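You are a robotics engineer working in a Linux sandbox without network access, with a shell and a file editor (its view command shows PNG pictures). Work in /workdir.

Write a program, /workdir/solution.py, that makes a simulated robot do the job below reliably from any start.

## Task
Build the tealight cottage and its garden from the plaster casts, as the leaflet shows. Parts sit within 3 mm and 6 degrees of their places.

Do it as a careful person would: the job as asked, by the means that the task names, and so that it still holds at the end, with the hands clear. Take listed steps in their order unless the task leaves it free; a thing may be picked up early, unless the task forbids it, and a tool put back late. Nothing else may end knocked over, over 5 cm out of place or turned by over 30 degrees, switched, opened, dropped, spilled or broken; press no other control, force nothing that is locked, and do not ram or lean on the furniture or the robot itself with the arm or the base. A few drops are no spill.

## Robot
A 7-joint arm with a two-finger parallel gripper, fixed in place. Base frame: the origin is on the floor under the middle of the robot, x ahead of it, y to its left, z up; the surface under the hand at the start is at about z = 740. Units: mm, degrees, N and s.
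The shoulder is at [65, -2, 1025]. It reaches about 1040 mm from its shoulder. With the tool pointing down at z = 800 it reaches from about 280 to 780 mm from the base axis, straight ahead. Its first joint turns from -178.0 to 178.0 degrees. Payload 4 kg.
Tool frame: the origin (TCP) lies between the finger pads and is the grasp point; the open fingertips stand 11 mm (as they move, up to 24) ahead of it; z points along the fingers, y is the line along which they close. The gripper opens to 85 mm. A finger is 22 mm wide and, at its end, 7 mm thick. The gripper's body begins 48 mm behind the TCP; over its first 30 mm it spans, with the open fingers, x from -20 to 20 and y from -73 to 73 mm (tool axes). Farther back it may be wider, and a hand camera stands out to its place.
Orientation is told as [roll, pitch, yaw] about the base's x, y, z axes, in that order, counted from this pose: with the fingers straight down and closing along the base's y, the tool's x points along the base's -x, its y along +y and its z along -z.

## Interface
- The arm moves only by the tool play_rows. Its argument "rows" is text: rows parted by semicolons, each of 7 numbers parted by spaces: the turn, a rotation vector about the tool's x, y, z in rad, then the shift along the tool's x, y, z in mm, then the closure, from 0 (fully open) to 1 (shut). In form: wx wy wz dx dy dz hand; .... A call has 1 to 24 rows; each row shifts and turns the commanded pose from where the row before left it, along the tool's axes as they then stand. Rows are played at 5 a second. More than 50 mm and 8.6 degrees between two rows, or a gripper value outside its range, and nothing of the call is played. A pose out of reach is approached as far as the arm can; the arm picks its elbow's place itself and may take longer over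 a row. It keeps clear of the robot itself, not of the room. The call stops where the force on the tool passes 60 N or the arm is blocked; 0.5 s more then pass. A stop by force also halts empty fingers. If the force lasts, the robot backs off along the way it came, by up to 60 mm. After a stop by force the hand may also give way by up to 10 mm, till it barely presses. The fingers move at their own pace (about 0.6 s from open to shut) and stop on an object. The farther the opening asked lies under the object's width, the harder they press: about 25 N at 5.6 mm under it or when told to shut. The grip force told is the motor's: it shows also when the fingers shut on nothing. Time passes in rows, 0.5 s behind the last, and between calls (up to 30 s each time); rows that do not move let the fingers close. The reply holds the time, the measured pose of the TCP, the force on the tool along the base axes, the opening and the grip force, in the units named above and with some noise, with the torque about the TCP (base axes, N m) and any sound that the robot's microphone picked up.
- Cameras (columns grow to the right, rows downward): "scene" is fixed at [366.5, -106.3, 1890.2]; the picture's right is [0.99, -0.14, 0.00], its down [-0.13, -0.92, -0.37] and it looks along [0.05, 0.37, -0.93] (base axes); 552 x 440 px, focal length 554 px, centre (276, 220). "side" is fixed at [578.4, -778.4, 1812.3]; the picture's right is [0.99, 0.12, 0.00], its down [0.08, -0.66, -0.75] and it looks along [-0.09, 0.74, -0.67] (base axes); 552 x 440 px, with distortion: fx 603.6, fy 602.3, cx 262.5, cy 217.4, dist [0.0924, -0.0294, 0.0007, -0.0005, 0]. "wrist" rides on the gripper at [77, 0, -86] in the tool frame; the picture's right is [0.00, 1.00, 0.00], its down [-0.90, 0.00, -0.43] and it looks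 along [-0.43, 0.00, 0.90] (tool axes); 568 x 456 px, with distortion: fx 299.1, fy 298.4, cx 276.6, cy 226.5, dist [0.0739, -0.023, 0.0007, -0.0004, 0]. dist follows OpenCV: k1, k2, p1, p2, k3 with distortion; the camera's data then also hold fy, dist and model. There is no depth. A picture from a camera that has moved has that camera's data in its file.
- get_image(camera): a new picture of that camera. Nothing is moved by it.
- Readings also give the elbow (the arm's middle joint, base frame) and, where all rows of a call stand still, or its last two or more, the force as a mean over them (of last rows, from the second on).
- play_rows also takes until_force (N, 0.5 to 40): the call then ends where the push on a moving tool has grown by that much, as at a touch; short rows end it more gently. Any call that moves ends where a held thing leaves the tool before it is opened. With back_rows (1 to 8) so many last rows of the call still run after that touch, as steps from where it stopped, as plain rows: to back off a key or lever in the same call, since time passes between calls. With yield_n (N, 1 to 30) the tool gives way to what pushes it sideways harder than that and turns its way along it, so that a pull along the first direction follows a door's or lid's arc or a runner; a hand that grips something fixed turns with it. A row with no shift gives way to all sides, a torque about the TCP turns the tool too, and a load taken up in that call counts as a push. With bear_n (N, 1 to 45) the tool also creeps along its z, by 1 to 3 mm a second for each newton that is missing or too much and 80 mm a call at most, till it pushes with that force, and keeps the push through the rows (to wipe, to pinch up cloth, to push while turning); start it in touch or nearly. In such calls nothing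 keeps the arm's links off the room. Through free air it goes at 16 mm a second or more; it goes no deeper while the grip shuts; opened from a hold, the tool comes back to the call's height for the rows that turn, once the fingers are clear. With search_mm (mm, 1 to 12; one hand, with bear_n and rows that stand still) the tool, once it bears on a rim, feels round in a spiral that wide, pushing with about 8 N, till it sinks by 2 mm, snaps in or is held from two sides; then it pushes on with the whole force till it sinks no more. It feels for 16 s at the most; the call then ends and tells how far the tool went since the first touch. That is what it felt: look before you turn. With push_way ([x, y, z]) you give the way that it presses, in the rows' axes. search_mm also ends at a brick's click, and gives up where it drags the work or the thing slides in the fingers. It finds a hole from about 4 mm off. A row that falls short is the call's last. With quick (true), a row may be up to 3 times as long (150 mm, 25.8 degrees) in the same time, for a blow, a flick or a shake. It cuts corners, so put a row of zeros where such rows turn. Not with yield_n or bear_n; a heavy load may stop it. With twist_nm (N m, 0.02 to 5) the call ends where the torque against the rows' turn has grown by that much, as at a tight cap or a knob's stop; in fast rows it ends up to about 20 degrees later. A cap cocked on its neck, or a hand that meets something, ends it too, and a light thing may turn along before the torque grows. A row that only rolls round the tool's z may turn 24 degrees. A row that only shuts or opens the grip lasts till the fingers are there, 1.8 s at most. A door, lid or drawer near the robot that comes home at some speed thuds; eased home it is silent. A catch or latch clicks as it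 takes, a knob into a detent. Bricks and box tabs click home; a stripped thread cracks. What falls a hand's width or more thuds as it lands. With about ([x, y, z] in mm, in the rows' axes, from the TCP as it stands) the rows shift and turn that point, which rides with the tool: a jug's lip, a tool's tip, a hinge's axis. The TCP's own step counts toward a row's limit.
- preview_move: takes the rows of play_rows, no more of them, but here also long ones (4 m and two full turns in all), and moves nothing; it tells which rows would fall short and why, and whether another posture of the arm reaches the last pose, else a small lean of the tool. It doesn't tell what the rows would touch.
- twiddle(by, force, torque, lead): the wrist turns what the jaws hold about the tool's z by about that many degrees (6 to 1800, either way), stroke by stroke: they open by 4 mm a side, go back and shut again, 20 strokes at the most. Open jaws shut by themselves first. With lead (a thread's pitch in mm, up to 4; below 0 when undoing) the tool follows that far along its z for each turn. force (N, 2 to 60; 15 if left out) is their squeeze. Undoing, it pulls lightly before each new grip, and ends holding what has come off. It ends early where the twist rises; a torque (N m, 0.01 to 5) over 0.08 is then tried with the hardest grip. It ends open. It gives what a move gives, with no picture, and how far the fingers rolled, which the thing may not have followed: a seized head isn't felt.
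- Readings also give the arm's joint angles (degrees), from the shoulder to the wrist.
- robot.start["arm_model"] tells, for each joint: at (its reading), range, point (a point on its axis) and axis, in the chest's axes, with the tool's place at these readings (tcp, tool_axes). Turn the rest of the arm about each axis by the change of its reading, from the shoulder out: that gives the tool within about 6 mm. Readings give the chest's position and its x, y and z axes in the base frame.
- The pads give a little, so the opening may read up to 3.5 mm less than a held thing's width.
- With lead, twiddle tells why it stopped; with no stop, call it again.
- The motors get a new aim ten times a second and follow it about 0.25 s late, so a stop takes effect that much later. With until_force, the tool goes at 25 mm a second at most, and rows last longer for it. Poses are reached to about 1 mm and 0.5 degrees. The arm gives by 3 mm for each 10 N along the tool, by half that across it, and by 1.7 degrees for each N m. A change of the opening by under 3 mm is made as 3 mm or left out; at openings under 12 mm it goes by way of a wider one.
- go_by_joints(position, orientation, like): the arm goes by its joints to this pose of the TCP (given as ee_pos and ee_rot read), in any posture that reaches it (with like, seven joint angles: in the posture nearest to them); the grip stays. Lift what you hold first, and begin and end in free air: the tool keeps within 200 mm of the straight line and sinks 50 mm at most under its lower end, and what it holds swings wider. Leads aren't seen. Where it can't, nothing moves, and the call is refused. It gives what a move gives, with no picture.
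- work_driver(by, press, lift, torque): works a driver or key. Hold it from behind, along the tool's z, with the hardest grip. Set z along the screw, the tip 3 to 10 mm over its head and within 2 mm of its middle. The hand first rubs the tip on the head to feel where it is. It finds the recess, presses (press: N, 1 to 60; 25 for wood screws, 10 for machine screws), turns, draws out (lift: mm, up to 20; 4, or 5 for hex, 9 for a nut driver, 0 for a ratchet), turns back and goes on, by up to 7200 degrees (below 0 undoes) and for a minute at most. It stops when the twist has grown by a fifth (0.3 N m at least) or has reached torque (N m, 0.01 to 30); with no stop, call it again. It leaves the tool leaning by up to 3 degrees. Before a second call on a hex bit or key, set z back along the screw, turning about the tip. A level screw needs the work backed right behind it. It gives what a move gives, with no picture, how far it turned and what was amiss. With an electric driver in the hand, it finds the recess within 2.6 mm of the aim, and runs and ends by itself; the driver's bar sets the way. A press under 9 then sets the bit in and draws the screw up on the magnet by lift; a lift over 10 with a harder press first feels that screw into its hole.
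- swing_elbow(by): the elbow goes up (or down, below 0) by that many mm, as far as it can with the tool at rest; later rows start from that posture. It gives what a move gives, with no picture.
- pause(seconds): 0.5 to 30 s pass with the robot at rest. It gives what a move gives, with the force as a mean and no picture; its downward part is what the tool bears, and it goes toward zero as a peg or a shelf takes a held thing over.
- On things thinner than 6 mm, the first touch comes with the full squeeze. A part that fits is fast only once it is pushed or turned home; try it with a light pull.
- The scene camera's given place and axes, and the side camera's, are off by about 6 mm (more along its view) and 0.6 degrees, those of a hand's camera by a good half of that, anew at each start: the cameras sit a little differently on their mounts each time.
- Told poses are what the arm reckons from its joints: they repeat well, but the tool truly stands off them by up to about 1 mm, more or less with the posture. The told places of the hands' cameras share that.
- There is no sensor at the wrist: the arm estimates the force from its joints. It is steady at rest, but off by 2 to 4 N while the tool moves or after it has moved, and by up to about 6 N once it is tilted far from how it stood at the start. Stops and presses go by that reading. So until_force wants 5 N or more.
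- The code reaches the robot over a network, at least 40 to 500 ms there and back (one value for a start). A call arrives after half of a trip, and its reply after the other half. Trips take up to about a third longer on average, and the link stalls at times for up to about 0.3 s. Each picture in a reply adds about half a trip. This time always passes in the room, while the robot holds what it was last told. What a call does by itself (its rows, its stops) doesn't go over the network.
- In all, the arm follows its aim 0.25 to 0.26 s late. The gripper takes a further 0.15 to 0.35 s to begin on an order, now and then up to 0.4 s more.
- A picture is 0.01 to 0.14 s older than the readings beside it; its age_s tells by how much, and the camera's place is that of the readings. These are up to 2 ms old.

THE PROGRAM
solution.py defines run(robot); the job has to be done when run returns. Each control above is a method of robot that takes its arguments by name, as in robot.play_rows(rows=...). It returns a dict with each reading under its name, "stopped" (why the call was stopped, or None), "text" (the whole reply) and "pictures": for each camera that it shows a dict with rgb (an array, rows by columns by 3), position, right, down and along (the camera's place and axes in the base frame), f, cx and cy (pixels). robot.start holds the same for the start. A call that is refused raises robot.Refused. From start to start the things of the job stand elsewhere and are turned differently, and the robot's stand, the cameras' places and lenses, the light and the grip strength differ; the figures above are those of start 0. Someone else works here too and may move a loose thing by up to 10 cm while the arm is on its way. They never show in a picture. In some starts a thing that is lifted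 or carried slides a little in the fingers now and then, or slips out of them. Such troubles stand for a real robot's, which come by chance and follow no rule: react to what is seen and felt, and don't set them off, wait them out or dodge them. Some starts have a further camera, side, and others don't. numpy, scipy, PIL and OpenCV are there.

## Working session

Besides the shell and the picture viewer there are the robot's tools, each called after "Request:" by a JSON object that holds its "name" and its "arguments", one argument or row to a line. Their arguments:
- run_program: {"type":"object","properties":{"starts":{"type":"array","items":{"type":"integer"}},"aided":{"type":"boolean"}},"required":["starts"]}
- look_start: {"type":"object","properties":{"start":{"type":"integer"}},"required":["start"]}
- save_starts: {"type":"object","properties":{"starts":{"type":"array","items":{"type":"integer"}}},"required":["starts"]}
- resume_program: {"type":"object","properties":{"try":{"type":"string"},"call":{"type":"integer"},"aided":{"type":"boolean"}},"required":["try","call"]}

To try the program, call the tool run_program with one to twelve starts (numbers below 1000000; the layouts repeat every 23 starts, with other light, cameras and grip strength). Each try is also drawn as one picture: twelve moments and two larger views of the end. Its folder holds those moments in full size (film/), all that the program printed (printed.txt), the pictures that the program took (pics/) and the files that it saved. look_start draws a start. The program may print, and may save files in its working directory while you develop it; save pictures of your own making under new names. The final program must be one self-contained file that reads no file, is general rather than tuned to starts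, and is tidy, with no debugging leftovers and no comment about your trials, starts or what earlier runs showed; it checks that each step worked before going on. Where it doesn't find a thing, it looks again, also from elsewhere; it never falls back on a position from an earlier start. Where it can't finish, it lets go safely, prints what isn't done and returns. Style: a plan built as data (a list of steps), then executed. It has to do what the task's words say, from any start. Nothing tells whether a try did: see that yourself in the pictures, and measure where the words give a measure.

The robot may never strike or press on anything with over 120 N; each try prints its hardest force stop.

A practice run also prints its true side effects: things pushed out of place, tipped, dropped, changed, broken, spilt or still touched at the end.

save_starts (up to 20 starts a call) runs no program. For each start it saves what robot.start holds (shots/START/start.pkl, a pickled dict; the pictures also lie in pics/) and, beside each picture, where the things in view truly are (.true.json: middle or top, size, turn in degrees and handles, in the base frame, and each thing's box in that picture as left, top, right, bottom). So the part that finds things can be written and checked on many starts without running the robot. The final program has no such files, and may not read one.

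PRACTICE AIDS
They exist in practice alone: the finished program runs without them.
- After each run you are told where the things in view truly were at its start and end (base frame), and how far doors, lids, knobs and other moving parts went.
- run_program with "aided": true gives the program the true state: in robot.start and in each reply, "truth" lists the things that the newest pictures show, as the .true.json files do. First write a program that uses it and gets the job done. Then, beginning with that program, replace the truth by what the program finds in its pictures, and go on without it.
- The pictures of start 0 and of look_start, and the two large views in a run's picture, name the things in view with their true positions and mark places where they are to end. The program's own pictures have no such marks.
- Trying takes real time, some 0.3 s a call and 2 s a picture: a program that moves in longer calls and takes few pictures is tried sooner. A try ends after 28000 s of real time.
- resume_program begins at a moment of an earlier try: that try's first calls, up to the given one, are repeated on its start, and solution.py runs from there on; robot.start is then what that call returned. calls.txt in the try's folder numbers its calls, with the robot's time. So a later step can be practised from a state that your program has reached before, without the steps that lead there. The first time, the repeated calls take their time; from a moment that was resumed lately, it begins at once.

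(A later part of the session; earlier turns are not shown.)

```bash
cd /workdir && cat src/d_hand.py src/f_plan.py
```

```text
# ---------------------------------------------------------------- the hand and the arm

CAMERA_MOUNT = pose((76.6, 0, -86.4), spin((0, -25.5, 0)) @ spin((0, 0, 90)))
WIDEST = 85.0
PAD_WIDTH, PAD_LENGTH = 22.0, 37.3
SHIFT_STEP, TURN_STEP = 1.0, 0.5
FIRM_SQUEEZE, HARD_SQUEEZE, WEAK_JAWS = 14.0, 28.0, 19.5


def fingertips(opening):
    """How far the fingertips stand ahead of the TCP; the fingers swing on links."""
    return np.sqrt(57.5 ** 2 - (opening / 2 - 5.7) ** 2) - 33.2


def link(a, b, radius, width):
    """A bar between two pivots in y and z."""
    angles = np.arange(8) * np.pi / 4
    return prism([(y + radius * np.cos(t), z + radius * np.sin(t)) for y, z in (a, b) for t in angles], width)


def pad_outline(opening):
    """A pad's face in the tool's x and z."""
    tip, edge = fingertips(opening), PAD_WIDTH / 2
    half = [(edge, tip - PAD_LENGTH), (edge, tip - 3.6), (edge - 1.1, tip - 1.1), (edge - 3.6, tip)]
    return np.array(half + [(-x, z) for x, z in half[::-1]])


@lru_cache(maxsize=None)
def hand_shape(opening):
    """The gripper at a whole-numbered opening, with its cameras and the wrist."""
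    tip, y = fingertips(opening), opening / 2
    swing = 0.8 * (1 - opening / WIDEST)
    elbow = (30.6 + 31.5 * np.cos(swing) + 4.1 * np.sin(swing), -83.5 + 31.5 * np.sin(swing) - 4.1 * np.cos(swing))
    finger = [Solid([(x, y + thick, z) for x, z in pad_outline(opening) for thick in (0, 6.6)]),
              box(15, (y + 6.6, y + 13.5), (tip - 40, tip - 5)),
              link((y + 8, tip - 44.5), (y + 24, tip - 51), 6.5, 28),
              link((y + 25.5, tip - 51), elbow, 7.5, 26),
              link((y + 8, tip - 44.5), (13.2, -77.5), 6.5, 39)]
    body = [prism([(-16, -50), (16, -50), (-43, -85), (43, -85), (-38, -108), (38, -108)], 36),
            lathe([(38, -105), (39, -262)], sides=12), lathe([(60, -258), (60, -360)], sides=12),
            box((-55, -30), 36, (-125, -86)), box((30, 82), 94, (-170, -144)), box((35, 70), 12, (-130, -102)),
            box(27, 27, (-28, -2)).moved(CAMERA_MOUNT)]
    return Shape(finger + [s.moved(turn(z=180)) for s in finger] + body, step=4.0)


@lru_cache(maxsize=None)
def finger_screen(opening):
    """The fingers, slightly enlarged, as they block the hand camera's view."""
    solids = hand_shape(opening).solids[:11]
    return Shape([Solid(s.points + 0.7 * np.sign(s.points - s.points.mean(0))) for s in solids])


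# The stretch left in the arm, the wrist's distance from the first axis, the elbow's height, the wrist's
# bend (in all, and in the arm's plane) and the last joint's roll.
Posture = namedtuple("Posture", "slack radius elbow bend nod roll")


class Trouble(Exception):
    """A step has gone wrong in a way that a fresh look and another attempt may mend."""


class Arm:
    """Moves the tool, and keeps its last measured pose."""

    def __init__(self, robot):
        self.robot = robot
        model = robot.start["arm_model"]
        joints = np.array(model["point"]) + robot.start["chest position"]
        self.shoulder = np.r_[joints[0, :2], joints[1, 2]]
        self.upper, self.fore = np.linalg.norm(joints[3] - joints[1]), np.linalg.norm(joints[5] - joints[3])
        self.wrist = np.linalg.norm(np.subtract(model["tcp"], model["point"][5]))
        self.correction = np.eye(4)
        self.bias = np.zeros(3)
        self.closure, self.strength = 0.0, np.inf
        self.note(robot.start)

    def note(self, reply):
        self.pose = pose(np.array(reply["ee_pos"]) + self.bias, from_euler(reply["ee_rot"]))
        self.opening, self.squeeze = reply["opening"], reply["finger_force"]
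        self.force = np.array(reply["ft_force"])
        _, upright, swivel, _, _, bend, self.roll = reply["joint angles"]
        self.twisted = upright < -30 or abs(swivel) > 70 or bend < 5
        self.elbow = reply["elbow"][2]

    def look(self):
        """A picture from the hand; it also tells the tool's pose more finely than the readings do."""
        view = View(self.robot.get_image(camera="wrist")["pictures"]["wrist"], self.correction)
        view.tool, view.opening = view.told @ inv(CAMERA_MOUNT), self.opening
        view.screens = [(finger_screen(int(round(self.opening))), view.tool)]
        self.bias = self.bias + view.tool[:3, 3] - self.pose[:3, 3]
        self.pose = view.tool
        return view

    def posture(self, T):
        """How the arm stands at some poses, with its elbow up."""
        T = np.asarray(T)
        z = T[..., :3, 2]
        span = T[..., :3, 3] - self.wrist * z - self.shoulder
        length = np.linalg.norm(span, axis=-1, keepdims=True)
        along = span / length
        above = unit(UP - along * along[..., 2:])
        cosine = np.clip((self.fore ** 2 + length ** 2 - self.upper ** 2) / (2 * self.fore * length), -1, 1)
        forearm = along * cosine - above * np.sqrt(1 - cosine ** 2)
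        hinge = np.cross(forearm, z)
        straight = (forearm * z).sum(-1)
        return Posture(slack=self.upper + self.fore - length[..., 0],
                       radius=np.linalg.norm(span[..., :2], axis=-1),
                       elbow=self.shoulder[2] + span[..., 2] - self.fore * forearm[..., 2],
                       bend=np.degrees(np.arccos(np.clip(straight, -1, 1))),
                       nod=np.degrees(np.arctan2((hinge * np.cross(above, along)).sum(-1), straight)),
                       roll=np.degrees(np.arctan2((hinge * T[..., :3, 0]).sum(-1), -(hinge * T[..., :3, 1]).sum(-1))))

    def strain(self, T):
        """How awkward poses are for the arm: 0 if easy, infinite if out of its reach or apt to flip the wrist."""
        slack, radius, _, bend, nod, roll = self.posture(T)
        cost = (np.maximum(35 - slack, 0) / 30 + np.maximum(np.abs(roll) - 130, 0) / 30
                + np.maximum(bend - 100, 0) / 15 + np.maximum(32 - nod, 0) / 12)
        beyond = (slack < 7) | (slack > 460) | (radius < 130) | (bend > 113) | (nod < 12) | (np.abs(roll) > 165)
        return np.where(beyond, np.inf, cost)

    def polar(self, T, roll=None):
        """A pose as azimuth, radius, height, the tool's lean (two numbers) and its twist."""
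        v = T[:3, 3] - self.shoulder
        local = spin((0, 0, -heading(v))) @ T[:3, :3]
        tilt = unit(np.cross(-UP, local[:, 2])) * np.degrees(np.arccos(np.clip(-local[2, 2], -1, 1)))
        twist = heading((spin(-tilt) @ local)[:, 0])
        roll = float(self.posture(T).roll) if roll is None else roll
        return np.array([heading(v), np.hypot(*v[:2]), T[2, 3], tilt[0], tilt[1], roll + wrap(twist - roll)])

    def from_polar(self, q):
        around = spin((0, 0, q[0]))
        return pose(np.r_[self.shoulder[:2] + q[1] * around[:2, 0], q[2]],
                    around @ spin((q[3], q[4], 0)) @ spin((0, 0, q[5] + 180)) @ TOOL_DOWN)

    def arc(self, start, goal, roll=None, pace=1.0):
        """Poses round the robot from one pose to another, which keep the last joint within its range."""
        a, b = self.polar(start, roll), self.polar(goal)
        d = b - a
        distance = np.linalg.norm([np.radians(d[0]) * max(a[1], b[1]), d[1], d[2]])
        angle = abs(d[0] + d[5]) + 2 * np.hypot(d[3], d[4]) + abs(d[0]) * np.radians(max(np.hypot(*a[3:5]), np.hypot(*b[3:5])))
        return [self.from_polar(a + d * t) for t in eased(max(distance / 45, angle / 7.8) / pace)]

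    def within_reach(self, T):
        """The pose, drawn toward the robot as far as the arm's length requires."""
        inward = unit((self.shoulder - T[:3, 3]) * (1, 1, 0))
        for _ in range(4):
            T = shift(*inward * max(9 - self.posture(T).slack, 0)) @ T
        return T

    def rows(self, start, poses):
        """The text of the rows; what rounding takes from one row is given to the next."""
        rows = []
        for T in poses:
            d = offset(start, T)
            way, turned = d[:3].round(1), np.radians(d[3:]).round(3)
            start = start @ nudge(np.r_[way, np.degrees(turned)])
            rows.append("%.3f %.3f %.3f %.1f %.1f %.1f %.3f" % (*turned, *way, self.closure))
        return ";".join(rows)

    def play(self, poses, rest=0, **options):
        """Runs through poses and stands still for some rows. Returns why the arm stopped early, if it did."""
        start = self.pose
        poses = list(poses) + [(list(poses) or [start])[-1]] * rest
        for chunk in np.array_split(np.arange(len(poses)), -(-len(poses) // 24)):
            part = [poses[i] for i in chunk]
            reply = self.robot.play_rows(rows=self.rows(start, part), **options)
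            self.note(reply)
            start = part[-1]
            if reply["stopped"]:
                return reply["stopped"]
            if not options and self.short_of(start):
                self.raise_elbow()
                self.note(self.robot.play_rows(rows=self.rows(self.pose, line(self.pose, start, 15)[:24])))
                if self.short_of(start):
                    return "fell short"
        return None

    def short_of(self, goal):
        miss = offset(goal, self.pose)
        return np.linalg.norm(miss[:3]) > 12 or np.linalg.norm(miss[3:]) > 4

    def move(self, poses, rest=1, **options):
        stopped = self.play(poses, rest, **options)
        if stopped:
            raise Trouble(f"the arm stopped: {stopped}")

    def nearest(self, goal, points, weights, way):
        """The arm moves by whole steps only. This is the pose among them that best brings some points on the
        tool onto the lines through their goals; a slight lean makes up for a fraction of a step."""
        now, wanted = euler(self.pose), apply(goal, points)
        steps = np.round(wrap(euler(goal) - now) / TURN_STEP) + list(itertools.product(range(-2, 3), repeat=3))
        options = []
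        for angles in now + TURN_STEP * steps:
            T = pose(self.pose[:3, 3], from_euler(angles))
            needed = np.average(wanted - apply(T, points), axis=0, weights=weights)
            T = shift(*np.round(needed / SHIFT_STEP) * SHIFT_STEP) @ T
            options.append((stray(T, goal, points, weights, way) ** 2 + (0.12 * np.linalg.norm(offset(goal, T)[3:])) ** 2, T))
        return min(options, key=lambda option: option[0])[1]

    def jaws(self, opening):
        self.closure = float(np.clip(1 - opening / WIDEST, 0, 1))
        self.play([], rest=1)
        self.play([], rest=1)

    def gauge_strength(self):
        """Shuts the empty jaws to learn how strong they are."""
        self.jaws(0)
        self.strength = self.squeeze
        self.jaws(WIDEST)

    def grip(self, width):
        """Closes on a part. Strong jaws would crush plaster: they touch it first and then tighten by steps,
        and start over if the squeeze has turned out hard."""
        if self.strength < WEAK_JAWS:
            return self.jaws(0)
        for attempt in range(4):
            if attempt:
                self.jaws(width + 3)
            for under in (0.8, 2.4, 4.0, 5.6, width):
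                self.jaws(width - under)
                if self.squeeze > FIRM_SQUEEZE:
                    break
            if self.squeeze < HARD_SQUEEZE or not self.holds(width):
                return

    @property
    def carries(self):
        return self.squeeze > FIRM_SQUEEZE / 3 and self.opening > 2

    def holds(self, width):
        return self.carries and abs(self.opening + 1 - width) < 4

    def raise_elbow(self):
        """The elbow drifts sideways as the arm moves; this puts it back up."""
        sag = float(self.posture(self.pose).elbow - self.elbow)
        if sag > 8:
            self.note(self.robot.swing_elbow(by=round(sag) + 10))
            trace("elbow", round(sag), round(float(self.posture(self.pose).elbow - self.elbow)))

    def unwind(self):
        """Brings an arm that has got into a twisted posture back to a plain one, high over the table."""
        azimuth = self.polar(self.pose)[0]
        for radius in (480, 400, 560, 480):
            T = self.from_polar([azimuth, radius, 1120, 0, 0, 0])
            with contextlib.suppress(self.robot.Refused):
                return self.note(self.robot.go_by_joints(position=T[:3, 3].tolist(), orientation=euler(T).tolist(),
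                                                         like=[azimuth, 20, 0, 75, 0, 85, 0]))
            self.raise_elbow()
            self.play(self.arc(self.pose, T, self.roll)[:6], rest=1)
        raise Trouble("the arm is stuck in its posture")


def euler(T):
    return Rotation.from_matrix(T[:3, :3] @ TOOL_DOWN).as_euler("xyz", degrees=True)


def from_euler(angles):
    return Rotation.from_euler("xyz", angles, degrees=True).as_matrix() @ TOOL_DOWN


def stray(T, goal, points, weights, way):
    """How far some points on the tool lie beside the lines through their goals, as a root mean square."""
    beside = np.cross(apply(T, points) - apply(goal, points), way)
    return np.sqrt(np.average((beside ** 2).sum(1), weights=weights))


def line(start, goal, step=25.0):
    d = offset(start, goal)
    rows = max(np.linalg.norm(d[:3]) / step, np.linalg.norm(d[3:]) / 6)
    return [start @ nudge(d * t) for t in eased(rows)] if rows > 0.01 else []


def eased(rows):
    """Shares of a way, row by row, that start and end softly; no step is longer than 1 / rows."""
    count = int(np.ceil(rows))
    steps = np.ones(max(count, 1)) if count < 2 else np.r_[0.3, 0.7, np.ones(count - 2), 0.65, 0.35, 0.1]
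    return np.cumsum(steps) / steps.sum()
# ---------------------------------------------------------------- choosing grasps and ways

LEAST_GAP, EASY_GAP, TRAVEL_GAP = 1.0, 6.0, 12.0
JAW_PLAY = 12
TABLE_TOP = Thing(None, np.eye(4), Shape([box(4000, 4000, (0, TABLE))]))


def blocks(shape, T):
    return [(apply(T, s.points), s.planes[:, :3] @ T[:3, :3].T, s.ways @ T[:3, :3].T) for s in shape.material]


def separation(a, b, sweep, enough):
    """At least how far apart two convex blocks stay while the first one is swept along."""
    def along(axes):
        pa, pb, moved = a[0] @ axes.T, b[0] @ axes.T, axes @ sweep
        return np.maximum(pb.min(0) - pa.max(0) - np.maximum(moved, 0), pa.min(0) + np.minimum(moved, 0) - pb.max(0)).max()

    apart = along(np.vstack([a[1], b[1]]))
    if apart < enough:
        axes = np.cross(np.vstack([a[2], unit(sweep)])[:, None], np.vstack([a[2], b[2]])).reshape(-1, 3)
        apart = max(apart, along(unit(np.vstack([axes, b[0].mean(0) - a[0].mean(0)]))))
    return apart


class Room:
    """Things that a moving body has to keep clear of."""

    def __init__(self, things):
        self.things = things
        self.blocks = [block for thing in things for block in blocks(*thing.body)]
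        self.low = np.array([block[0].min(0) for block in self.blocks])
        self.high = np.array([block[0].max(0) for block in self.blocks])

    def gap(self, shape, T, sweep=STILL, enough=EASY_GAP):
        least = enough
        for block in blocks(shape, T):
            low, high = block[0].min(0) + np.minimum(sweep, 0), block[0].max(0) + np.maximum(sweep, 0)
            for k in np.flatnonzero(((self.low < high + least) & (self.high > low - least)).all(axis=1)):
                least = min(least, separation(block, self.blocks[k], sweep, least))
                if least < LEAST_GAP:
                    return least
        return least

    @cached_property
    def feet(self):
        """The things' outlines as seen from above."""
        return [cv2.convexHull(apply(t.T, t.shape.corners)[:, :2].astype(np.float32)) for t in self.things if t is not TABLE_TOP]

    def hides(self, eye, point):
        return any(t.shape.hides(apply(inv(t.T), eye), apply(inv(t.T), [point]))[0] for t in self.things)


class Grasp:
    """The tool's pose in a part's frame, the part's width there, and the middle of the contact (tool frame)."""

    def __init__(self, kind, tool, width, contact, cost=0.0):
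        self.kind, self.tool, self.width, self.contact, self.cost = kind, tool, width, contact, cost
        self.opening = int(min(width + JAW_PLAY, WIDEST))

    @cached_property
    def fits(self):
        """Whether the hand gets round the part without touching it."""
        part = Room([Thing(self.kind, np.eye(4))])
        return all(part.gap(hand_shape(o), self.tool, -80 * self.tool[:3, 2], 2.0) >= LEAST_GAP
                   for o in (self.opening, int(self.width + 4)))


@lru_cache(maxsize=None)
def grasps(kind):
    """Many ways to lay the pads on a part; those with a small or lopsided contact cost more."""
    found = []
    for grip in kind.grips:
        if grip.width > WIDEST - 6:
            continue
        closing, plane = np.eye(3)[grip.axis], np.delete(np.eye(3), grip.axis, axis=0)
        face, pad, family = np.float32(grip.face), pad_outline(grip.width), []
        for angle, (rank, spot), deep, aside in itertools.product(
                np.radians(np.arange(0, 360, 10)), enumerate(grip.spots), (1, 2.5, 4, 5.5, 7.5, 10, 14), (0, -4, 4, -8, 8)):
            ahead, across = np.array([np.sin(angle), np.cos(angle)]), np.array([np.cos(angle), -np.sin(angle)])
            origin = spot + ahead * (deep - fingertips(grip.width)) + across * aside
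            area, overlap = cv2.intersectConvexConvex(np.float32(origin + pad @ [across, ahead]), face)
            if area > 10:
                family.append((min(area, 380), origin, ahead @ plane, overlap.reshape(-1, 2).mean(0),
                               0.25 * rank + 0.02 * abs(aside) + 0.01 * abs(deep - 9)))
        most = max(member[0] for member in family)
        for (area, origin, z, middle, cost), side in itertools.product(family, (1, -1)):
            if area > 0.3 * most:
                tool = pose(origin @ plane, np.array([np.cross(side * closing, z), side * closing, z]).T)
                found.append(Grasp(kind, tool, grip.width, apply(inv(tool), middle @ plane),
                                   grip.cost + cost + 3 * (1 - area / most) ** 1.5))
    return found


class Station:
    """Where a part is taken or left: its poses there (any will do), the way it is drawn out, and what stands around.

    The tool may lean by about `easy_lean` degrees before that costs much. At the end of the arm's
    reach, the part itself may be tipped toward the robot by one of `tips`, about its point `pivot`;
    the open hand then also has to clear the part as it `stands`.
    """

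    def __init__(self, arm, room, poses, lift, easy_lean, tips=(), pivot=STILL, stands=None):
        self.arm, self.room, self.lift, self.easy_lean, self.stands = arm, room, lift, easy_lean, stands
        outward = (poses[0][:3, 3] - arm.shoulder) * (1, 1, 0)
        tips = [0, *tips] if np.linalg.norm(outward) > arm.upper + arm.fore - 60 and len(poses) <= 4 else [0]
        self.poses = np.array([about(apply(T, pivot), tip * np.cross(unit(outward), UP)) @ T for tip in tips for T in poses])
        self.costs = np.repeat([tip and 0.8 + 0.25 * tip for tip in tips], len(poses))

    def estimate(self, tools):
        """Costs by reach, lean and turn alone, for each of some grasps (rows) and each of the poses (columns)."""
        T = self.poses[None] @ tools[:, None]
        leaning = np.degrees(np.arccos(np.clip(-T[..., 2, 2], -1, 1)))
        turning = np.linalg.norm(T[..., :3, :3] - self.arm.pose[:3, :3], axis=(-2, -1))
        cost = self.costs + self.arm.strain(T) + (leaning / self.easy_lean) ** 2 + np.minimum(turning / 2, 0.15)
        return np.where((leaning < 62) & (self.arm.posture(shift(*self.lift) @ T).slack > 5), cost, np.inf)

    def choose(self, grasp, estimates, limit=np.inf):
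        """The cheapest pose at which the hand has room with this grasp, and its cost."""
        best = (limit, None)
        for k in np.argsort(estimates):
            if estimates[k] >= best[0]:
                break
            T = self.poses[k] @ grasp.tool
            gap = self.room.gap(hand_shape(int(grasp.width)), T, self.lift)
            if gap >= LEAST_GAP:
                gap = self.room.gap(hand_shape(grasp.opening), T, -70 * T[:3, 2], gap)
            if gap >= LEAST_GAP and self.costs[k] and self.stands:
                gap = min(gap, 3 * Room([self.stands]).gap(hand_shape(grasp.opening), T, -70 * T[:3, 2], 2.0) - 2 * LEAST_GAP)
            if gap >= LEAST_GAP:
                blind = self.room.hides((T @ CAMERA_MOUNT)[:3, 3], apply(self.poses[k], grasp.kind.shape.centre) + 0.2 * self.lift)
                cost = estimates[k] + 1.2 * (1 - gap / EASY_GAP) ** 2 + 1.5 * blind
                if cost < best[0]:
                    best = (cost, self.poses[k])
        return best

    def suit(self, grasp):
        return self.choose(grasp, self.estimate(grasp.tool[None])[0])


Move = namedtuple("Move", "cost grasp source target")


def best_move(kind, source, target, limit):
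    """The cheapest grasp that serves at both stations, or None if all cost more than the limit."""
    options = grasps(kind)
    tools = np.array([grasp.tool for grasp in options])
    here, there = source.estimate(tools), target.estimate(tools)
    bounds = here.min(1) + there.min(1) + [grasp.cost for grasp in options]
    best = None
    for n in np.argsort(bounds):
        grasp = options[n]
        if bounds[n] >= limit - 0.1:
            break
        if grasp.fits:
            end_cost, end = target.choose(grasp, there[n], limit - grasp.cost - here[n].min())
            start_cost, start = source.choose(grasp, here[n], limit - grasp.cost - end_cost) if end is not None else (0, None)
            if start is not None:
                limit = grasp.cost + start_cost + end_cost
                best = Move(limit, grasp, start, end)
    return best


def clear_way(path, bodies, room, margin):
    """Whether bodies that ride on the tool keep a margin all along a path."""
    return all(room.gap(shape, a @ T, b[:3, 3] - a[:3, 3], margin) >= margin
               for a, b in zip(path, path[1:] + path[-1:]) for shape, T in bodies)


def route(arm, goal, bodies, room, pace):
    """The lowest way from the tool's pose to a goal: up, round the robot, and down.

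    A long way also stays above any loose thing, which may have been moved since it was seen.
    """
    start = arm.pose
    if np.linalg.norm((goal - start)[:2, 3]) > 60:
        room = Room(room.things + [Thing(None, shift(z=LOOSE_HEIGHT - TRAVEL_GAP / 2), TABLE_TOP.shape)])
    for level in min(start[2, 3], goal[2, 3]) + np.r_[0:120:20, 120:400:35]:
        a, b = (arm.within_reach(shift(z=level - T[2, 3]) @ T) if level > T[2, 3] else T for T in (start, goal))
        arc = [arm.within_reach(T) for T in arm.arc(a, b, arm.roll, pace)]
        if clear_way([a] + arc, bodies, room, TRAVEL_GAP):
            return line(start, a, 30 * pace) + arc + line(arc[-1], goal, 30 * pace)
    raise Trouble("there is no clear way")
```

```bash
cd /workdir && cat src/e_find.py
```

```text
# ---------------------------------------------------------------- finding things on the table

CELL = 2.0
LOOSE_HEIGHT = 72.0
TINT_SPREAD = np.array([0.25, 0.15, 0.5])
LEAFLET_PROFILE = [(-3, 0), (125, 265), (300, 265), (300, 0)]


class Thing:
    """Something in the room: one of the kit's kinds, or clutter (kind None) that only has to be avoided."""

    def __init__(self, kind, T, shape=None):
        self.kind, self.T, self.shape = kind, T, shape or kind.shape

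    @property
    def centre(self):
        return apply(self.T, self.shape.centre)

    @property
    def body(self):
        return self.shape, self.T


def tints(rgb):
    """Per pixel, on log scales: blue against red, green against both, and brightness."""
    r, g, b = np.log(cv2.GaussianBlur(rgb.astype(np.float32), (0, 0), 0.7) + 6).transpose(2, 0, 1)
    return np.dstack([b - r, g - (r + b) / 2, (r + g + b) / 3])


def table_tint(views):
    """The colour of the table top, which is the bluest large area in the pictures."""
    values = np.vstack([tints(view.rgb)[::4, ::4].reshape(-1, 3) for view in views])
    return np.median(values[values[:, 0] > np.percentile(values[:, 0], 92) - 0.12], axis=0)


def is_table(tint):
    """For tints taken relative to the table's."""
    return np.hypot(np.minimum(tint[..., 0], tint[..., 0] / 2), 1.3 * tint[..., 1]) < 0.165


def without_specks(mask, least):
    _, labels, stats, _ = cv2.connectedComponentsWithStats(mask.astype(np.uint8), connectivity=4)
    return mask & (stats[:, cv2.CC_STAT_AREA] >= least)[labels]


def table_outline(view):
    """The table's rough outline, from a fixed camera's picture."""
    top = is_table(tints(view.rgb) - table_tint([view]))
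    top = without_specks(cv2.morphologyEx(top.astype(np.uint8), cv2.MORPH_OPEN, np.ones((5, 5))) > 0, 1500)
    return cv2.convexHull(view.on_level(np.argwhere(top)[::5, ::-1], TABLE)[:, :2].astype(np.float32))


def grown(mask, cells):
    return cv2.dilate(mask.astype(np.uint8), np.ones((2 * cells + 1, 2 * cells + 1))) > 0


def cast_on_table(eye, points):
    """Where the lines from an eye through points meet the table."""
    return eye[:2] + (points[:, :2] - eye[:2]) * (eye[2] - TABLE) / np.maximum(eye[2] - points[:, 2:], 20)


def hand_mask(view):
    shape, tool = view.screens[0]
    mask = paint(np.zeros(view.rgb.shape[:2], np.uint8), [view.project(apply(tool, s.points)) for s in shape.solids], 1)
    return grown(mask, 7)


class Chart:
    """Pictures laid flat on the table. In each layer, 1 is covered by something, -1 bare and 0 unknown."""

    def __init__(self, views, table):
        reach = np.vstack([view.eye[:2] + 1.1 * (view.eye[2] - TABLE) * np.array([[-1], [1]]) for view in views])
        self.origin = reach.min(0)
        cells = np.stack(np.meshgrid(*(np.arange(a, b, CELL) for a, b in zip(self.origin, reach.max(0)))), axis=-1)
        points = np.dstack([cells, np.full(cells.shape[:2], TABLE)])
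        self.eyes, self.layers, self.tints = [view.eye for view in views], [], []
        self.bare = np.zeros(cells.shape[:2], bool)
        for view in views:
            pixels = view.project(points)
            tint = view.sample(tints(view.rgb) - table.astype(np.float32), pixels)
            seen = view.within(pixels, 2) & (view.sample(hand_mask(view).astype(np.uint8), pixels) == 0)
            bare = without_specks(seen & is_table(tint), 300 / CELL ** 2)
            tint[..., 2] -= np.median(tint[bare, 2]) if bare.any() else 0
            self.layers.append(np.where(bare, -1, seen).astype(np.int8))
            self.tints.append(tint.astype(np.float16))
            self.bare |= seen & ~grown(without_specks(seen & ~bare, 80 / CELL ** 2), 1)
        self.top = cv2.convexHull(np.argwhere(cv2.erode(self.bare.astype(np.uint8), np.ones((7, 7))))[:, ::-1])[:, 0]
        inside = paint(np.zeros(self.bare.shape, np.uint8), [self.top], 1)
        for layer in self.layers:
            layer *= inside.astype(np.int8)

    def cells(self, xy):
        return (np.asarray(xy)[..., :2] - self.origin) / CELL

    def shadow(self, k, shape, T):
        return [self.cells(cast_on_table(self.eyes[k], apply(T, s.points))) for s in shape.material]

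    def explain(self, thing):
        """Takes a thing's outline out of each layer."""
        for k, layer in enumerate(self.layers):
            mask = paint(np.zeros(layer.shape, np.uint8), self.shadow(k, *thing.body), 1)
            layer[grown(mask, 2) & (layer > 0)] = 0
        foot = paint(np.zeros(self.bare.shape, np.uint8), [self.cells(apply(thing.T, thing.shape.corners))], 1)
        self.bare |= grown(foot, 3)

    def blobs(self):
        """The patches of table that no picture shows bare, the largest first, as lists of cells."""
        covered = ((np.array(self.layers) > 0).any(axis=0) & ~self.bare).astype(np.uint8)
        count, labels = cv2.connectedComponents(cv2.morphologyEx(covered, cv2.MORPH_OPEN, np.ones((3, 3))), connectivity=4)
        cells = np.argwhere(labels)
        found = [cells[labels[tuple(cells.T)] == k][:, ::-1] for k in range(1, count)]
        return sorted((b for b in found if len(b) * CELL ** 2 > 90), key=len, reverse=True)

    def tint_of(self, blob):
        x, y = blob.T
        return np.median(np.vstack([t[y, x][layer[y, x] > 0] for t, layer in zip(self.tints, self.layers)]).astype(float), axis=0)

    def match(self, blob, shape, T):
        """Slides a posed shape over a blob: how well its outline agrees at best (-1 to 1), and its pose there."""
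        low, high = blob.min(0), blob.max(0)
        middle = (low + high) // 2
        play = np.maximum((high - low - np.ptp(apply(T, shape.corners)[:, :2], axis=0) / CELL) // 2, 0).astype(int) + 4
        T = shift(*(self.origin + middle * CELL), TABLE) @ T
        agreed = known = 0.0
        for k, layer in enumerate(self.layers):
            if layer[blob[:, 1], blob[:, 0]].mean() > 0.3:
                outlines = self.shadow(k, shape, T)
                corner = np.floor(np.vstack(outlines).min(0)).astype(int) - 4
                size = np.ceil(np.vstack(outlines).max(0)).astype(int) + 5 - corner
                inner = paint(np.zeros(size[::-1], np.uint8), [o - corner for o in outlines], 1)
                outer = cv2.dilate(inner, np.ones((7, 7))).astype(np.float32)
                window = cv2.warpAffine(layer.astype(np.int16), np.c_[np.eye(2), play - corner].astype(float),
                                        tuple(map(int, size + 2 * play)), flags=cv2.INTER_NEAREST).astype(np.float32)
                agreed = agreed + cv2.matchTemplate(window, 2 * inner - outer, cv2.TM_CCORR)
                known = known + cv2.matchTemplate(0.85 * np.abs(window) + 0.15, outer, cv2.TM_CCORR)
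        if np.isscalar(known):
            return -1.0, T
        y, x = np.unravel_index(np.argmax(agreed / known), known.shape)
        return float((agreed / known)[y, x]), shift(*(CELL * (np.array([x, y]) - play))) @ T

    def recognise(self, blob, kind):
        """How well a blob reads as a thing of this kind, and the thing."""
        odd = 0.04 * (((self.tint_of(blob) - kind.tint) / TINT_SPREAD) ** 2).sum()
        angle = cv2.minAreaRect(blob)[2]
        merit, best = 0.0, None
        for n, rest in enumerate(kind.rests):
            foot = cv2.contourArea(cv2.convexHull(apply(rest, kind.shape.corners)[:, :2].astype(np.float32)))
            if odd < 0.35 and 0.2 * foot < len(blob) * CELL ** 2 < 2 * foot + 6000:
                yaws = [0] if kind.turns is ROUND and abs(rest[2, 2]) > 0.99 else range(0, 360 if n else 180, 15)
                for yaw in yaws:
                    score, T = self.match(blob, kind.shape, turn(z=angle + yaw) @ rest)
                    if score - odd - 0.08 * (n > 0) > merit:
                        merit, best = score - odd - 0.08 * (n > 0), Thing(kind, T)
        return merit, best

    def find(self, wanted):
        """Finds things of the wanted kinds (listed as often as they occur), the surest first."""
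        wanted, found = list(wanted), []
        for _ in range(2):
            readings = [(*self.recognise(blob, kind), n) for n, blob in enumerate(self.blobs()) for kind in set(wanted)]
            taken = set()
            for merit, thing, n in sorted(readings, key=lambda r: -r[0]):
                if merit > 0.55 and n not in taken and thing.kind in wanted:
                    taken.add(n)
                    wanted.remove(thing.kind)
                    found.append(thing)
                    self.explain(thing)
            if not taken:
                break
        return found

    def leaflet(self, robot):
        """The leaflet's stand, if it shows: a very large patch with a straight edge toward the robot."""
        for blob in self.blobs()[:1]:
            if len(blob) * CELL ** 2 > 45000:
                rim = self.origin + CELL * blob[grown(self.bare, 1)[blob[:, 1], blob[:, 0]]]
                lines = []
                for yaw in heading(rim.mean(0) - robot[:2]) + np.arange(-55, 55, 0.5):
                    back, along = (rim @ spin((0, 0, yaw))[:2, :2]).T
                    steps = np.round(back / 4)
                    values, counts = np.unique(steps, return_counts=True)
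                    front = 4 * values[counts.argmax()]
                    lines.append((counts.max(), yaw, front, along[np.abs(back - front) < 6]))
                _, yaw, front, along = max(lines, key=lambda line: line[0])
                points = [(front + back, end, z) for end in (along.min(), along.max()) for back, z in LEAFLET_PROFILE]
                thing = Thing(None, flat(0, 0, TABLE, yaw), Shape([Solid(points)]))
                self.explain(thing)
                return [thing]
        return []

    def clutter(self):
        """Whatever else covers the table, as boxes to keep clear of."""
        things = []
        for blob in self.blobs():
            middle, size, yaw = cv2.minAreaRect(blob)
            place = flat(*(self.origin + CELL * np.array(middle)), TABLE, yaw)
            things.append(Thing(None, place, Shape([box(*(CELL * np.array(size) + 2), (0, LOOSE_HEIGHT))])))
        return things


Sighting = namedtuple("Sighting", "support T evidence")


def locate(kind, T, views, sigmas, others=(), reaches=(6, 4, 2.5, 2, 2), axes=None):
    """Refines a pose by edges. The sigmas hold for motions in `axes`, by default upright at the thing's middle."""
    frame = shift(*apply(T, kind.shape.centre)) if axes is None else axes
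    local = inv(frame) @ T
    fit = fit_edges(lambda d: [(view, view.T, kind.shape, frame @ nudge(d) @ local, others) for view in views], sigmas, reaches=reaches)
    return Sighting(fit.support, frame @ nudge(fit.values) @ local, fit.evidence)


def lookalikes(kind, T):
    """A part's pose, followed by those in which it has the same outline."""
    middle = shift(*kind.shape.centre)
    return [T] + [T @ middle @ twin @ inv(middle) for twin in kind.twins]


def lengthwise(kind, T, views, others, reach):
    """A long part's sides match at any shift along them. This is the pose along it at which its ends show best."""
    way = unit(max(T[:3, :3].T * np.ptp(kind.shape.corners, axis=0)[:, None] * (1, 1, 0), key=np.linalg.norm))
    steps = np.arange(-reach, reach, 0.25)[:, None]
    return shift(*way * steps[sum(view.scan(kind.shape, T, way[None], steps, others)[0] for view in views).argmax()]) @ T


def lattice(xs, zs):
    return np.array(list(itertools.product(xs, zs)), float)


def slips(view, shape, hold, pivot, downs, others):
    """Searches the plane of the pads for a held part, which may have slid and may have swung about a pivot.

    It slides most easily downward; `downs` are the angles to the tool's z that this has had since the grasp.
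    Yields three motions in the tool's frame, with their merits: none, the best such slide, and the best of all.
    """
    def merits(angle, steps, coarse):
        swung = view.tool @ about(pivot, (0, angle, 0))
        clarity = view.scan(shape, swung @ hold, swung[:3, :3].T[::2], steps, others, coarse)[0] / weight
        far, way = np.hypot(*steps.T), wrap(np.degrees(np.arctan2(*steps.T)), 180)
        aside = far * np.sin(np.radians(np.abs(way - np.clip(way, min(downs), max(downs)))))
        return clarity - 0.002 * far - 0.012 * aside - 0.004 * abs(angle)

    def best(angles, steps):
        table = np.array([merits(angle, steps, False) for angle in angles])
        i, k = np.unravel_index(table.argmax(), table.shape)
        return merits(angles[i], steps[[k]], True)[0], about(pivot, (0, angles[i], 0)) @ shift(steps[k, 0], 0, steps[k, 1])

    weight = max(view.scan(shape, view.tool @ hold, view.tool[:3, :3].T[::2], np.zeros((1, 2)), others)[1], 3)
    yield best([0], np.zeros((1, 2)))
    ways = np.radians(np.linspace(min(downs), max(downs), int(np.ptp(downs) / 5) + 1))
    yield best([0], np.array([(far * np.sin(way), far * np.cos(way)) for way in ways for far in np.arange(-6, 24, 0.25)]))
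    angles, steps, found = np.arange(-36, 37, 1.5), lattice(range(-8, 9), range(-8, 25)), []
    table = np.array([merits(angle, steps, True) for angle in angles])
    for _ in range(5):
        i, k = np.unravel_index(table.argmax(), table.shape)
        table[np.ix_(np.abs(angles - angles[i]) < 2, np.linalg.norm(steps - steps[k], axis=1) < 1.5)] = -1
        found.append(best(angles[i] + np.arange(-1, 1.1, 0.5), steps[k] + lattice(*[np.arange(-1, 1.1, 0.25)] * 2)))
    yield max(found, key=lambda slip: slip[0])


def redness(thing, views, others):
    """How red a wall is where a door would be."""
    values = [0.0]
    for view in views:
        eye = apply(inv(thing.T), view.eye)
        points = apply(thing.T, [(x, 3.5 * np.sign(eye[1]), z) for x in (-4, 0, 4) for z in range(13, 32, 3)])
        pixels = view.project(points)
        shown = view.within(pixels, 3) & (abs(unit(eye)[1]) > 0.2)
        for shape, T in list(others) + view.screens:
            shown &= ~shape.hides(apply(inv(T), view.eye), apply(inv(T), points))
        values += list(-view.sample(tints(view.rgb), pixels)[shown, 1])
    return np.median(values)


def racked_parts(rack, views, wanted):
    """The parts of the wanted kinds that stand or lean in the rack.

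    The two long walls share one outline. A short wall fits onto one end of it, so it has to fit clearly better.
    """
    odds = {FENCE: 0.0, SIDE_WALL: 0.0, WINDOW_WALL: 0.05}
    kinds = [kind for kind in odds if kind in wanted or kind is WINDOW_WALL and DOOR_WALL in wanted]
    found = {}
    for n in list(range(len(SLOTS))) * 2:
        found.pop(n, None)
        place, others = rack.T @ SLOTS[n], [t.body for t in (rack, *found.values())]
        fits = []
        for kind, tilt in itertools.product(kinds, (0, -11, 11)):
            middle = place @ about((0, 0, 5), (tilt, 0, 0))
            for T in [lengthwise(kind, middle, views, others, 45)] + [middle] * (tilt == 0):
                fit = locate(kind, T, views, [4, 0.7, 0, 2 * bool(tilt), 0, 0.7], others, (6, 3, 2), axes=place)
                fits.append((fit.support + odds[kind] - 0.1 * bool(tilt), Thing(kind, fit.T)))
        support, thing = max(fits, key=lambda fit: fit[0])
        trace("slot", n, thing.kind.name, np.round([f[0] for f in fits], 2), offset(place, thing.T).round(1))
        if support > 0.65:
            found[n] = thing
    for thing in found.values():
        if thing.kind is WINDOW_WALL and redness(thing, views, [t.body for t in (rack, *found.values()) if t is not thing]) > 0.04:
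            thing.kind = DOOR_WALL
    return list(found.values())


def calibrate(far, near, guess):
    """Fits the base and the hand camera's mount together. Returns (support, base pose, camera correction)."""
    results = []
    for T in (guess, guess @ BASE.twins[0]):
        def scenes(views):
            return lambda d: [(view, view.told @ nudge(d[6:]), BASE.shape, T @ nudge(d[:6]), ()) for view in views]
        sigmas = [8, 8, 0, 0, 0, 4, 4, 4, 4, 0.4, 0.4, 0.4]
        fit = fit_edges(scenes(far), sigmas, reaches=(10, 7, 4))
        fit = fit_edges(scenes(far + near), sigmas, fit.values, reaches=(8, 6, 4, 3))
        fit = fit_edges(scenes(near), sigmas, fit.values, reaches=(3, 2, 2))
        results.append((fit.support, T @ nudge(fit.values[:6]), nudge(fit.values[6:])))
    return max(results, key=lambda r: r[0])
```

```bash
cd /workdir && sed -n 1,300p src/g_build.py
```

```text
# ---------------------------------------------------------------- building

SURVEY_HEIGHT = 1050.0
SURVEY_RINGS = [[(350, 30), (640, 20)], [(420, 23), (700, 17)], [(380, 26), (540, 22), (680, 19)]]
ATTEMPTS = 6
GATE = 1.5
TOUCH = 6.0
EASY_MOVE, HARDEST_MOVE, REGRASP_COST = 3.3, 9.3, 1.2


class Held(Thing):
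    """A part in the hand. Its pose is in the tool's frame; `was` is the part as it stood before."""

    def __init__(self, was, grasp, T, taken_at):
        super().__init__(was.kind, T)
        self.was, self.grasp, self.first, self.taken_at = was, grasp, T, taken_at

    @property
    def steady(self):
        """Whether it has neither slid far nor swung between the pads."""
        contact = shift(*self.grasp.contact)
        moved = offset(contact, self.T @ inv(self.first) @ contact)
        return np.linalg.norm(moved[:3]) < 9 and abs(moved[4]) < 2.7


class Unsteady(Trouble):
    """The part is still in the hand, but has to be grasped anew."""


class Builder:
    """Keeps track of what stands where, and carries out the steps of the plan."""

    def __init__(self, robot):
        self.robot, self.arm = robot, Arm(robot)
        self.outline = table_outline(View(robot.start["pictures"]["scene"]))
        self.rings = itertools.cycle(SURVEY_RINGS)
        self.calibrated = False
        self.base = self.rack = self.table = None
        self.loose, self.clutter = [], []
        self.built = {}
        self.held = None

    # What stands where. Built parts are kept in the base's frame and the held part in the tool's.

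    def standing(self):
        return {step.name: Thing(step.kind, self.base.T @ T) for step, T in self.built.items()}

    def things(self, without=None):
        fixed = [thing for thing in (self.base, self.rack) if thing]
        return [t for t in fixed + list(self.standing().values()) + self.loose + self.clutter if t is not without]

    def room(self, without=None):
        return Room([TABLE_TOP] + self.things(without))

    def bodies(self, views, without=None):
        """What may hide edges in these pictures."""
        carried = [(self.held.shape, views[-1].tool @ self.held.T)] if self.held and without is not self.held else []
        return carried + [t.body for t in self.things(without) if t.kind and not (without and np.allclose(t.T, without.T))]

    def riders(self):
        return [(hand_shape(int(self.arm.opening)), np.eye(4))] + ([self.held.body] if self.held else [])

    # Getting about and looking

    def travel(self, goal):
        if self.arm.twisted:
            self.rise()
        self.arm.move(route(self.arm, goal, self.riders(), self.room(), 0.6 if self.held else 1.0), rest=2)
        self.arm.raise_elbow()

    def rise(self):
        arm = self.arm
        arm.raise_elbow()
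        stopped = arm.play(line(arm.pose, arm.within_reach(shift(z=SURVEY_HEIGHT - arm.pose[2, 3]) @ arm.pose)), rest=1)
        if stopped or arm.twisted:
            arm.unwind()

    def look_at(self, point, distance, earlier=()):
        """Takes a picture of a point, from a direction unlike those of the earlier pictures."""
        arm, room, options = self.arm, self.room(), []
        azimuth, now = heading(point - arm.shoulder), arm.polar(arm.pose, arm.roll)[5]
        for side, tilt, twist in itertools.product((0, -20, 20), range(-60, 11, 10), range(-135, 136, 45)):
            T = arm.from_polar([azimuth, 0, 0, side, tilt, twist])
            sight = (T @ CAMERA_MOUNT)[:3, :3] @ unit([0, -0.1, 1])
            T = shift(*(point - distance * sight - (T @ CAMERA_MOUNT)[:3, 3])) @ T
            slant = np.degrees(np.arccos(-sight[2]))
            alike = sum(np.exp(-(np.linalg.norm(sight - unit(point - view.eye)) / 0.45) ** 2) for view in earlier)
            options.append((arm.strain(T) + ((slant - 20) / 18) ** 2 + 3 * alike + abs(side) / 60 + abs(twist - now) / 250, T))
        for cost, T in sorted(options, key=lambda option: option[0]):
            if np.isfinite(cost) and clear_way([T], self.riders(), room, TRAVEL_GAP) and not room.hides((T @ CAMERA_MOUNT)[:3, 3], point + 60 * UP):
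                self.travel(T)
                return arm.look()
        raise Trouble("there is no place to look from")

    def look_round(self, point, distance, count):
        views = []
        for _ in range(count):
            views.append(self.look_at(point, distance, views))
        return views

    def sweep(self):
        """Pictures from above the whole table, taken along rings round the robot; other rings each time."""
        arm, views = self.arm, []
        self.rise()
        arm.jaws(WIDEST)
        for radius, step in next(self.rings):
            stops = [arm.from_polar([azimuth, radius, SURVEY_HEIGHT, 0, -25.5, 0]) for azimuth in range(-150, 151, step)]
            stops = [T for T in stops if cv2.pointPolygonTest(self.outline, (T @ CAMERA_MOUNT)[:2, 3].tolist(), True) > -90]
            if stops and np.linalg.norm((stops[-1] - arm.pose)[:3, 3]) < np.linalg.norm((stops[0] - arm.pose)[:3, 3]):
                stops.reverse()
            for T in stops:
                if arm.twisted:
                    arm.unwind()
                arm.move(arm.arc(arm.pose, T, arm.roll), rest=2)
                arm.raise_elbow()
                views.append(arm.look())
        return views

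    def survey(self):
        """Lists all that stands on the table, and looks again while something is missing."""
        for _ in range(3):
            views = self.sweep()
            self.table = table_tint(views)
            try:
                self.place_base(views)
                self.take_stock(views)
                return
            except Trouble as trouble:
                print(f"Looking again: {trouble}.")
        if not self.calibrated:
            raise Trouble("the base was not found")

    def place_base(self, views):
        """Finds the base. The first time, it also calibrates the hand camera on it."""
        if self.calibrated and self.base_shows(views, reaches=(3, 2)):
            return
        chart = Chart(views, self.table)
        found = chart.find([BASE])
        if not found:
            raise Trouble("the base was not found")
        guesses = [found[0].T, found[0].T @ BASE.twins[0]]
        self.base = Thing(BASE, max(guesses, key=lambda T: T[:3, 0] @ (self.base or found[0]).T[:3, 0]))
        self.rack, self.loose, self.clutter = None, [], chart.leaflet(self.arm.shoulder) + chart.clutter()
        if self.calibrated:
            return self.pin_down(self.base, self.look_round(self.base.centre, 300, 3))
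        azimuth, radius = self.arm.polar(self.base.T)[:2]
        near = []
        for twist in (-135, -45, 45, 135):
            self.travel(self.arm.from_polar([azimuth, min(radius, 640), TABLE + 130, 0, 0, twist]))
            near.append(self.arm.look())
        near.append(self.look_at(self.base.centre, 230, near))
        support, T, correction = calibrate(views, near, self.base.T)
        trace("calibrated", round(support, 2), offset(np.eye(4), correction).round(2))
        if support < 0.75:
            raise Lost(self.base)
        self.base.T, self.arm.correction, self.calibrated = T, correction, True
        for view in views:
            view.T = view.told @ correction

    def take_stock(self, views):
        """Finds the rack, the parts that are still needed, and the clutter."""
        chart = Chart(views, self.table)
        for thing in [self.base, *self.standing().values()]:
            chart.explain(thing)
        wanted = [step.kind for step in PLAN if step not in self.built]
        leaflet = chart.leaflet(self.arm.shoulder)
        self.rack, self.loose = next(iter(chart.find([RACK])), None), []
        self.clutter = leaflet + chart.clutter()
        if self.rack and set(wanted) & set(RACKED):
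            close = self.look_round(self.rack.centre + 20 * UP, 270, 3)
            self.rack.T = locate(RACK, self.rack.T, close, [5, 5, 0, 0, 0, 4], reaches=(10, 6, 4, 2, 2)).T
            self.loose = racked_parts(self.rack, close, wanted)
        for thing in self.loose:
            chart.explain(thing)
        self.loose += chart.find(lacking(wanted, self.loose))
        self.clutter = leaflet + chart.clutter()
        trace("stock", len(self.clutter), [(t.kind.name, *t.centre[:2].round(), round(lean(t.T))) for t in self.loose])
        if lacking(wanted, self.loose):
            raise Trouble("no " + ", ".join(kind.name for kind in lacking(wanted, self.loose)) + " in sight")

    def pin_down(self, thing, views):
        """Refines a loose part's pose. Returns whether that pose clearly beats those that look like it."""
        kind, others = thing.kind, self.bodies(views, thing)
        corners, sigmas = kind.shape.corners, [5, 5, 0.2, 0.1, 0.1, 8]
        guesses = [shift(z=apply(thing.T, corners)[:, 2].min() - apply(T, corners)[:, 2].min()) @ T for T in lookalikes(kind, thing.T)]
        step = np.degrees(3.5 / np.linalg.norm((apply(thing.T, corners) - thing.centre)[:, :2], axis=1).max())
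        yaws = [0] if len(views) > 1 or kind.turns is ROUND and lean(thing.T) < 1 else step * np.arange(-2, 3)
        for reaches in ((7, 4, 2.5, 2), (14, 10, 7, 4, 2.5, 2)):
            fits = [surest(locate(kind, about(thing.centre, yaw * UP) @ T, views, sigmas, others, reaches) for yaw in yaws) for T in guesses]
            best = surest(fits)
            clear = all(fit is best or fit.evidence < best.evidence - 8 for fit in fits)
            other = locate(kind, lengthwise(kind, best.T, views, others, 2 * reaches[0]), views, sigmas, others, (3, 2, 2))
            best = other if other.support > best.support + 0.08 else best
            trace("pin", kind.name, round(best.support, 2), np.round([f.evidence for f in fits]), offset(thing.T, best.T).round(1), show=(views[-1], kind.shape, best.T, others))
            if best.support > 0.6:
                thing.T = best.T
                return clear and best.support > 0.68
        raise Lost(thing)

    def examine(self, thing, views):
        """Pins a part down, with further pictures from elsewhere while it is unclear."""
        while len(views) < 4:
            with contextlib.suppress(Lost):
                if self.pin_down(thing, views):
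                    return
            views.append(self.look_at(thing.centre, 200, views))
        self.pin_down(thing, views)

    # Choosing what to do

    def source(self, thing, room):
        poses = [thing.T @ turn(z=angle) for angle in thing.kind.turns]
        return Station(self.arm, room, poses, 40 * UP, 45, (2, 4, 7, 10, 14, 18),
                       STILL if thing.kind in RACKED else thing.shape.centre, thing)

    def target(self, step, room):
        place = self.base.T @ step.place
        poses = [place @ turn(z=angle) for angle in step.kind.turns]
        return Station(self.arm, room, poses, (step.depth + 15) * place[:3, :3] @ step.way, 25, (1.5, 3, 4.5, 6, 8))

    def free_spot(self, thing, room):
        """A bare spot on the table within easy reach, as near to a thing as may be."""
        azimuth, options = self.arm.polar(thing.T)[0], []
        for turned, radius in itertools.product(range(-90, 91, 4), range(380, 641, 20)):
            spot = self.arm.from_polar([azimuth + turned, radius, TABLE, 0, 0, 0])[:3, 3]
            free = min([cv2.pointPolygonTest(self.outline, spot[:2].tolist(), True)]
                       + [-cv2.pointPolygonTest(foot, spot[:2].tolist(), True) for foot in room.feet])
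            short = max(thing.shape.radius + 55 - free, 0)
            options.append((short / 10 + np.linalg.norm(spot - thing.centre) / 250 + abs(radius - 520) / 150, tuple(spot)))
        return shift(*min(options)[1])

    def free_slots(self, kind):
        """The poses in which a part of this kind could stand in the rack."""
        slots = [self.rack.T @ slot for slot in SLOTS] if self.rack and kind in RACKED else []
        return [T @ turn(z=angle) for T in slots for angle in kind.turns
                if all(np.linalg.norm((thing.centre - T[:3, 3])[:2]) > 25 for thing in self.loose)]

    def next_move(self, thing, step):
        """A move straight to the part's place, or else one to a spot where it can be grasped better."""
        kind, room = thing.kind, self.room(thing)
        source, target = self.source(thing, room), self.target(step, room)
        direct = best_move(kind, source, target, HARDEST_MOVE)
        best = (direct.cost if direct else 2 * HARDEST_MOVE, direct, True)
        if best[0] > EASY_MOVE:
            spot = self.free_spot(thing, room)
            for yaw in range(0, 360, 360 if kind.turns is ROUND else 45):
                bench = self.source(Thing(kind, spot @ turn(z=yaw)), room)
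                onward = best_move(kind, bench, target, min(best[0] - REGRASP_COST, HARDEST_MOVE))
                first = onward and best_move(kind, source, bench, min(best[0] - REGRASP_COST - onward.cost, HARDEST_MOVE))
                if first:
                    best = (first.cost + onward.cost + REGRASP_COST, first, False)
        return best

    # Taking and setting

    def hover(self, thing, tool, farthest=120):
        """The tool drawn back from a grasp till it is above the part."""
        rise = apply(thing.T, thing.shape.corners)[:, 2].max() + 12 - apply(tool, hand_shape(40).corners)[:, 2].min()
        return self.arm.within_reach(tool @ shift(z=-np.clip(rise / -tool[2, 2], 35, farthest)))

    def take(self, thing, step):
        """Looks closely at a part, grasps and lifts it. Returns the move that it was grasped for."""
        arm, views = self.arm, []
        for _ in range(6):
            _, move, final = self.next_move(thing, step)
            if not move:
                raise Trouble("no grasp suits it")
            above = self.hover(thing, move.source @ move.grasp.tool)
            if views and np.linalg.norm(offset(arm.pose, above)) < 14:
                break
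            if abs(arm.opening - move.grasp.opening) > 3:
                arm.jaws(move.grasp.opening)
            self.travel(above)
            views.append(arm.look())
            self.examine(thing, views)
        else:
            raise Lost(thing)
        grasp, tool = move.grasp, move.source @ move.grasp.tool
        thing.T = likest(thing.kind, thing.T, move.source)
        trace("grasp", final, round(move.cost, 1), grasp.width, "lean", round(180 - lean(tool)), round(180 - lean(move.target @ grasp.tool)), "tips", round(lean(move.source)), round(lean(move.target)))
        if abs(arm.opening - grasp.opening) > 3:
            arm.jaws(grasp.opening)
        arm.move(line(arm.pose, self.hover(thing, tool)), rest=0)
        arm.move(line(arm.pose, tool, 5), until_force=TOUCH + 3)
        if np.linalg.norm(offset(tool, arm.pose)[:3]) > 0.8:
            arm.move([arm.nearest(tool, [grasp.contact], [1], tool[:3, 2])])
        views.append(arm.look())
        support, T, _ = locate(thing.kind, thing.T, views[-1:], [1, 1, 0.2, 0.1, 0.1, 1], self.bodies(views, thing), (4, 2.5, 2))
        trace("between", round(support, 2), offset(thing.T, T).round(2), offset(tool, arm.pose).round(2), show=(views[-1], thing.shape, T, ()))
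        if support < 0.4:
            raise Lost(thing)
        inside = inv(arm.pose) @ T
        arm.grip(grasp.width)
        trace("opening", arm.opening, arm.squeeze, arm.force)
        if not arm.holds(grasp.width):
            raise Trouble("the fingers did not close on it as expected")
        slip = offset(np.eye(4), inside @ grasp.tool) * (1, 0, 1, 0, 1, 0)
        self.loose.remove(thing)
        self.held = Held(thing, grasp, nudge(slip) @ inv(grasp.tool), arm.pose)
        arm.move(line(arm.pose, shift(z=30) @ arm.pose, 10), rest=2)
```

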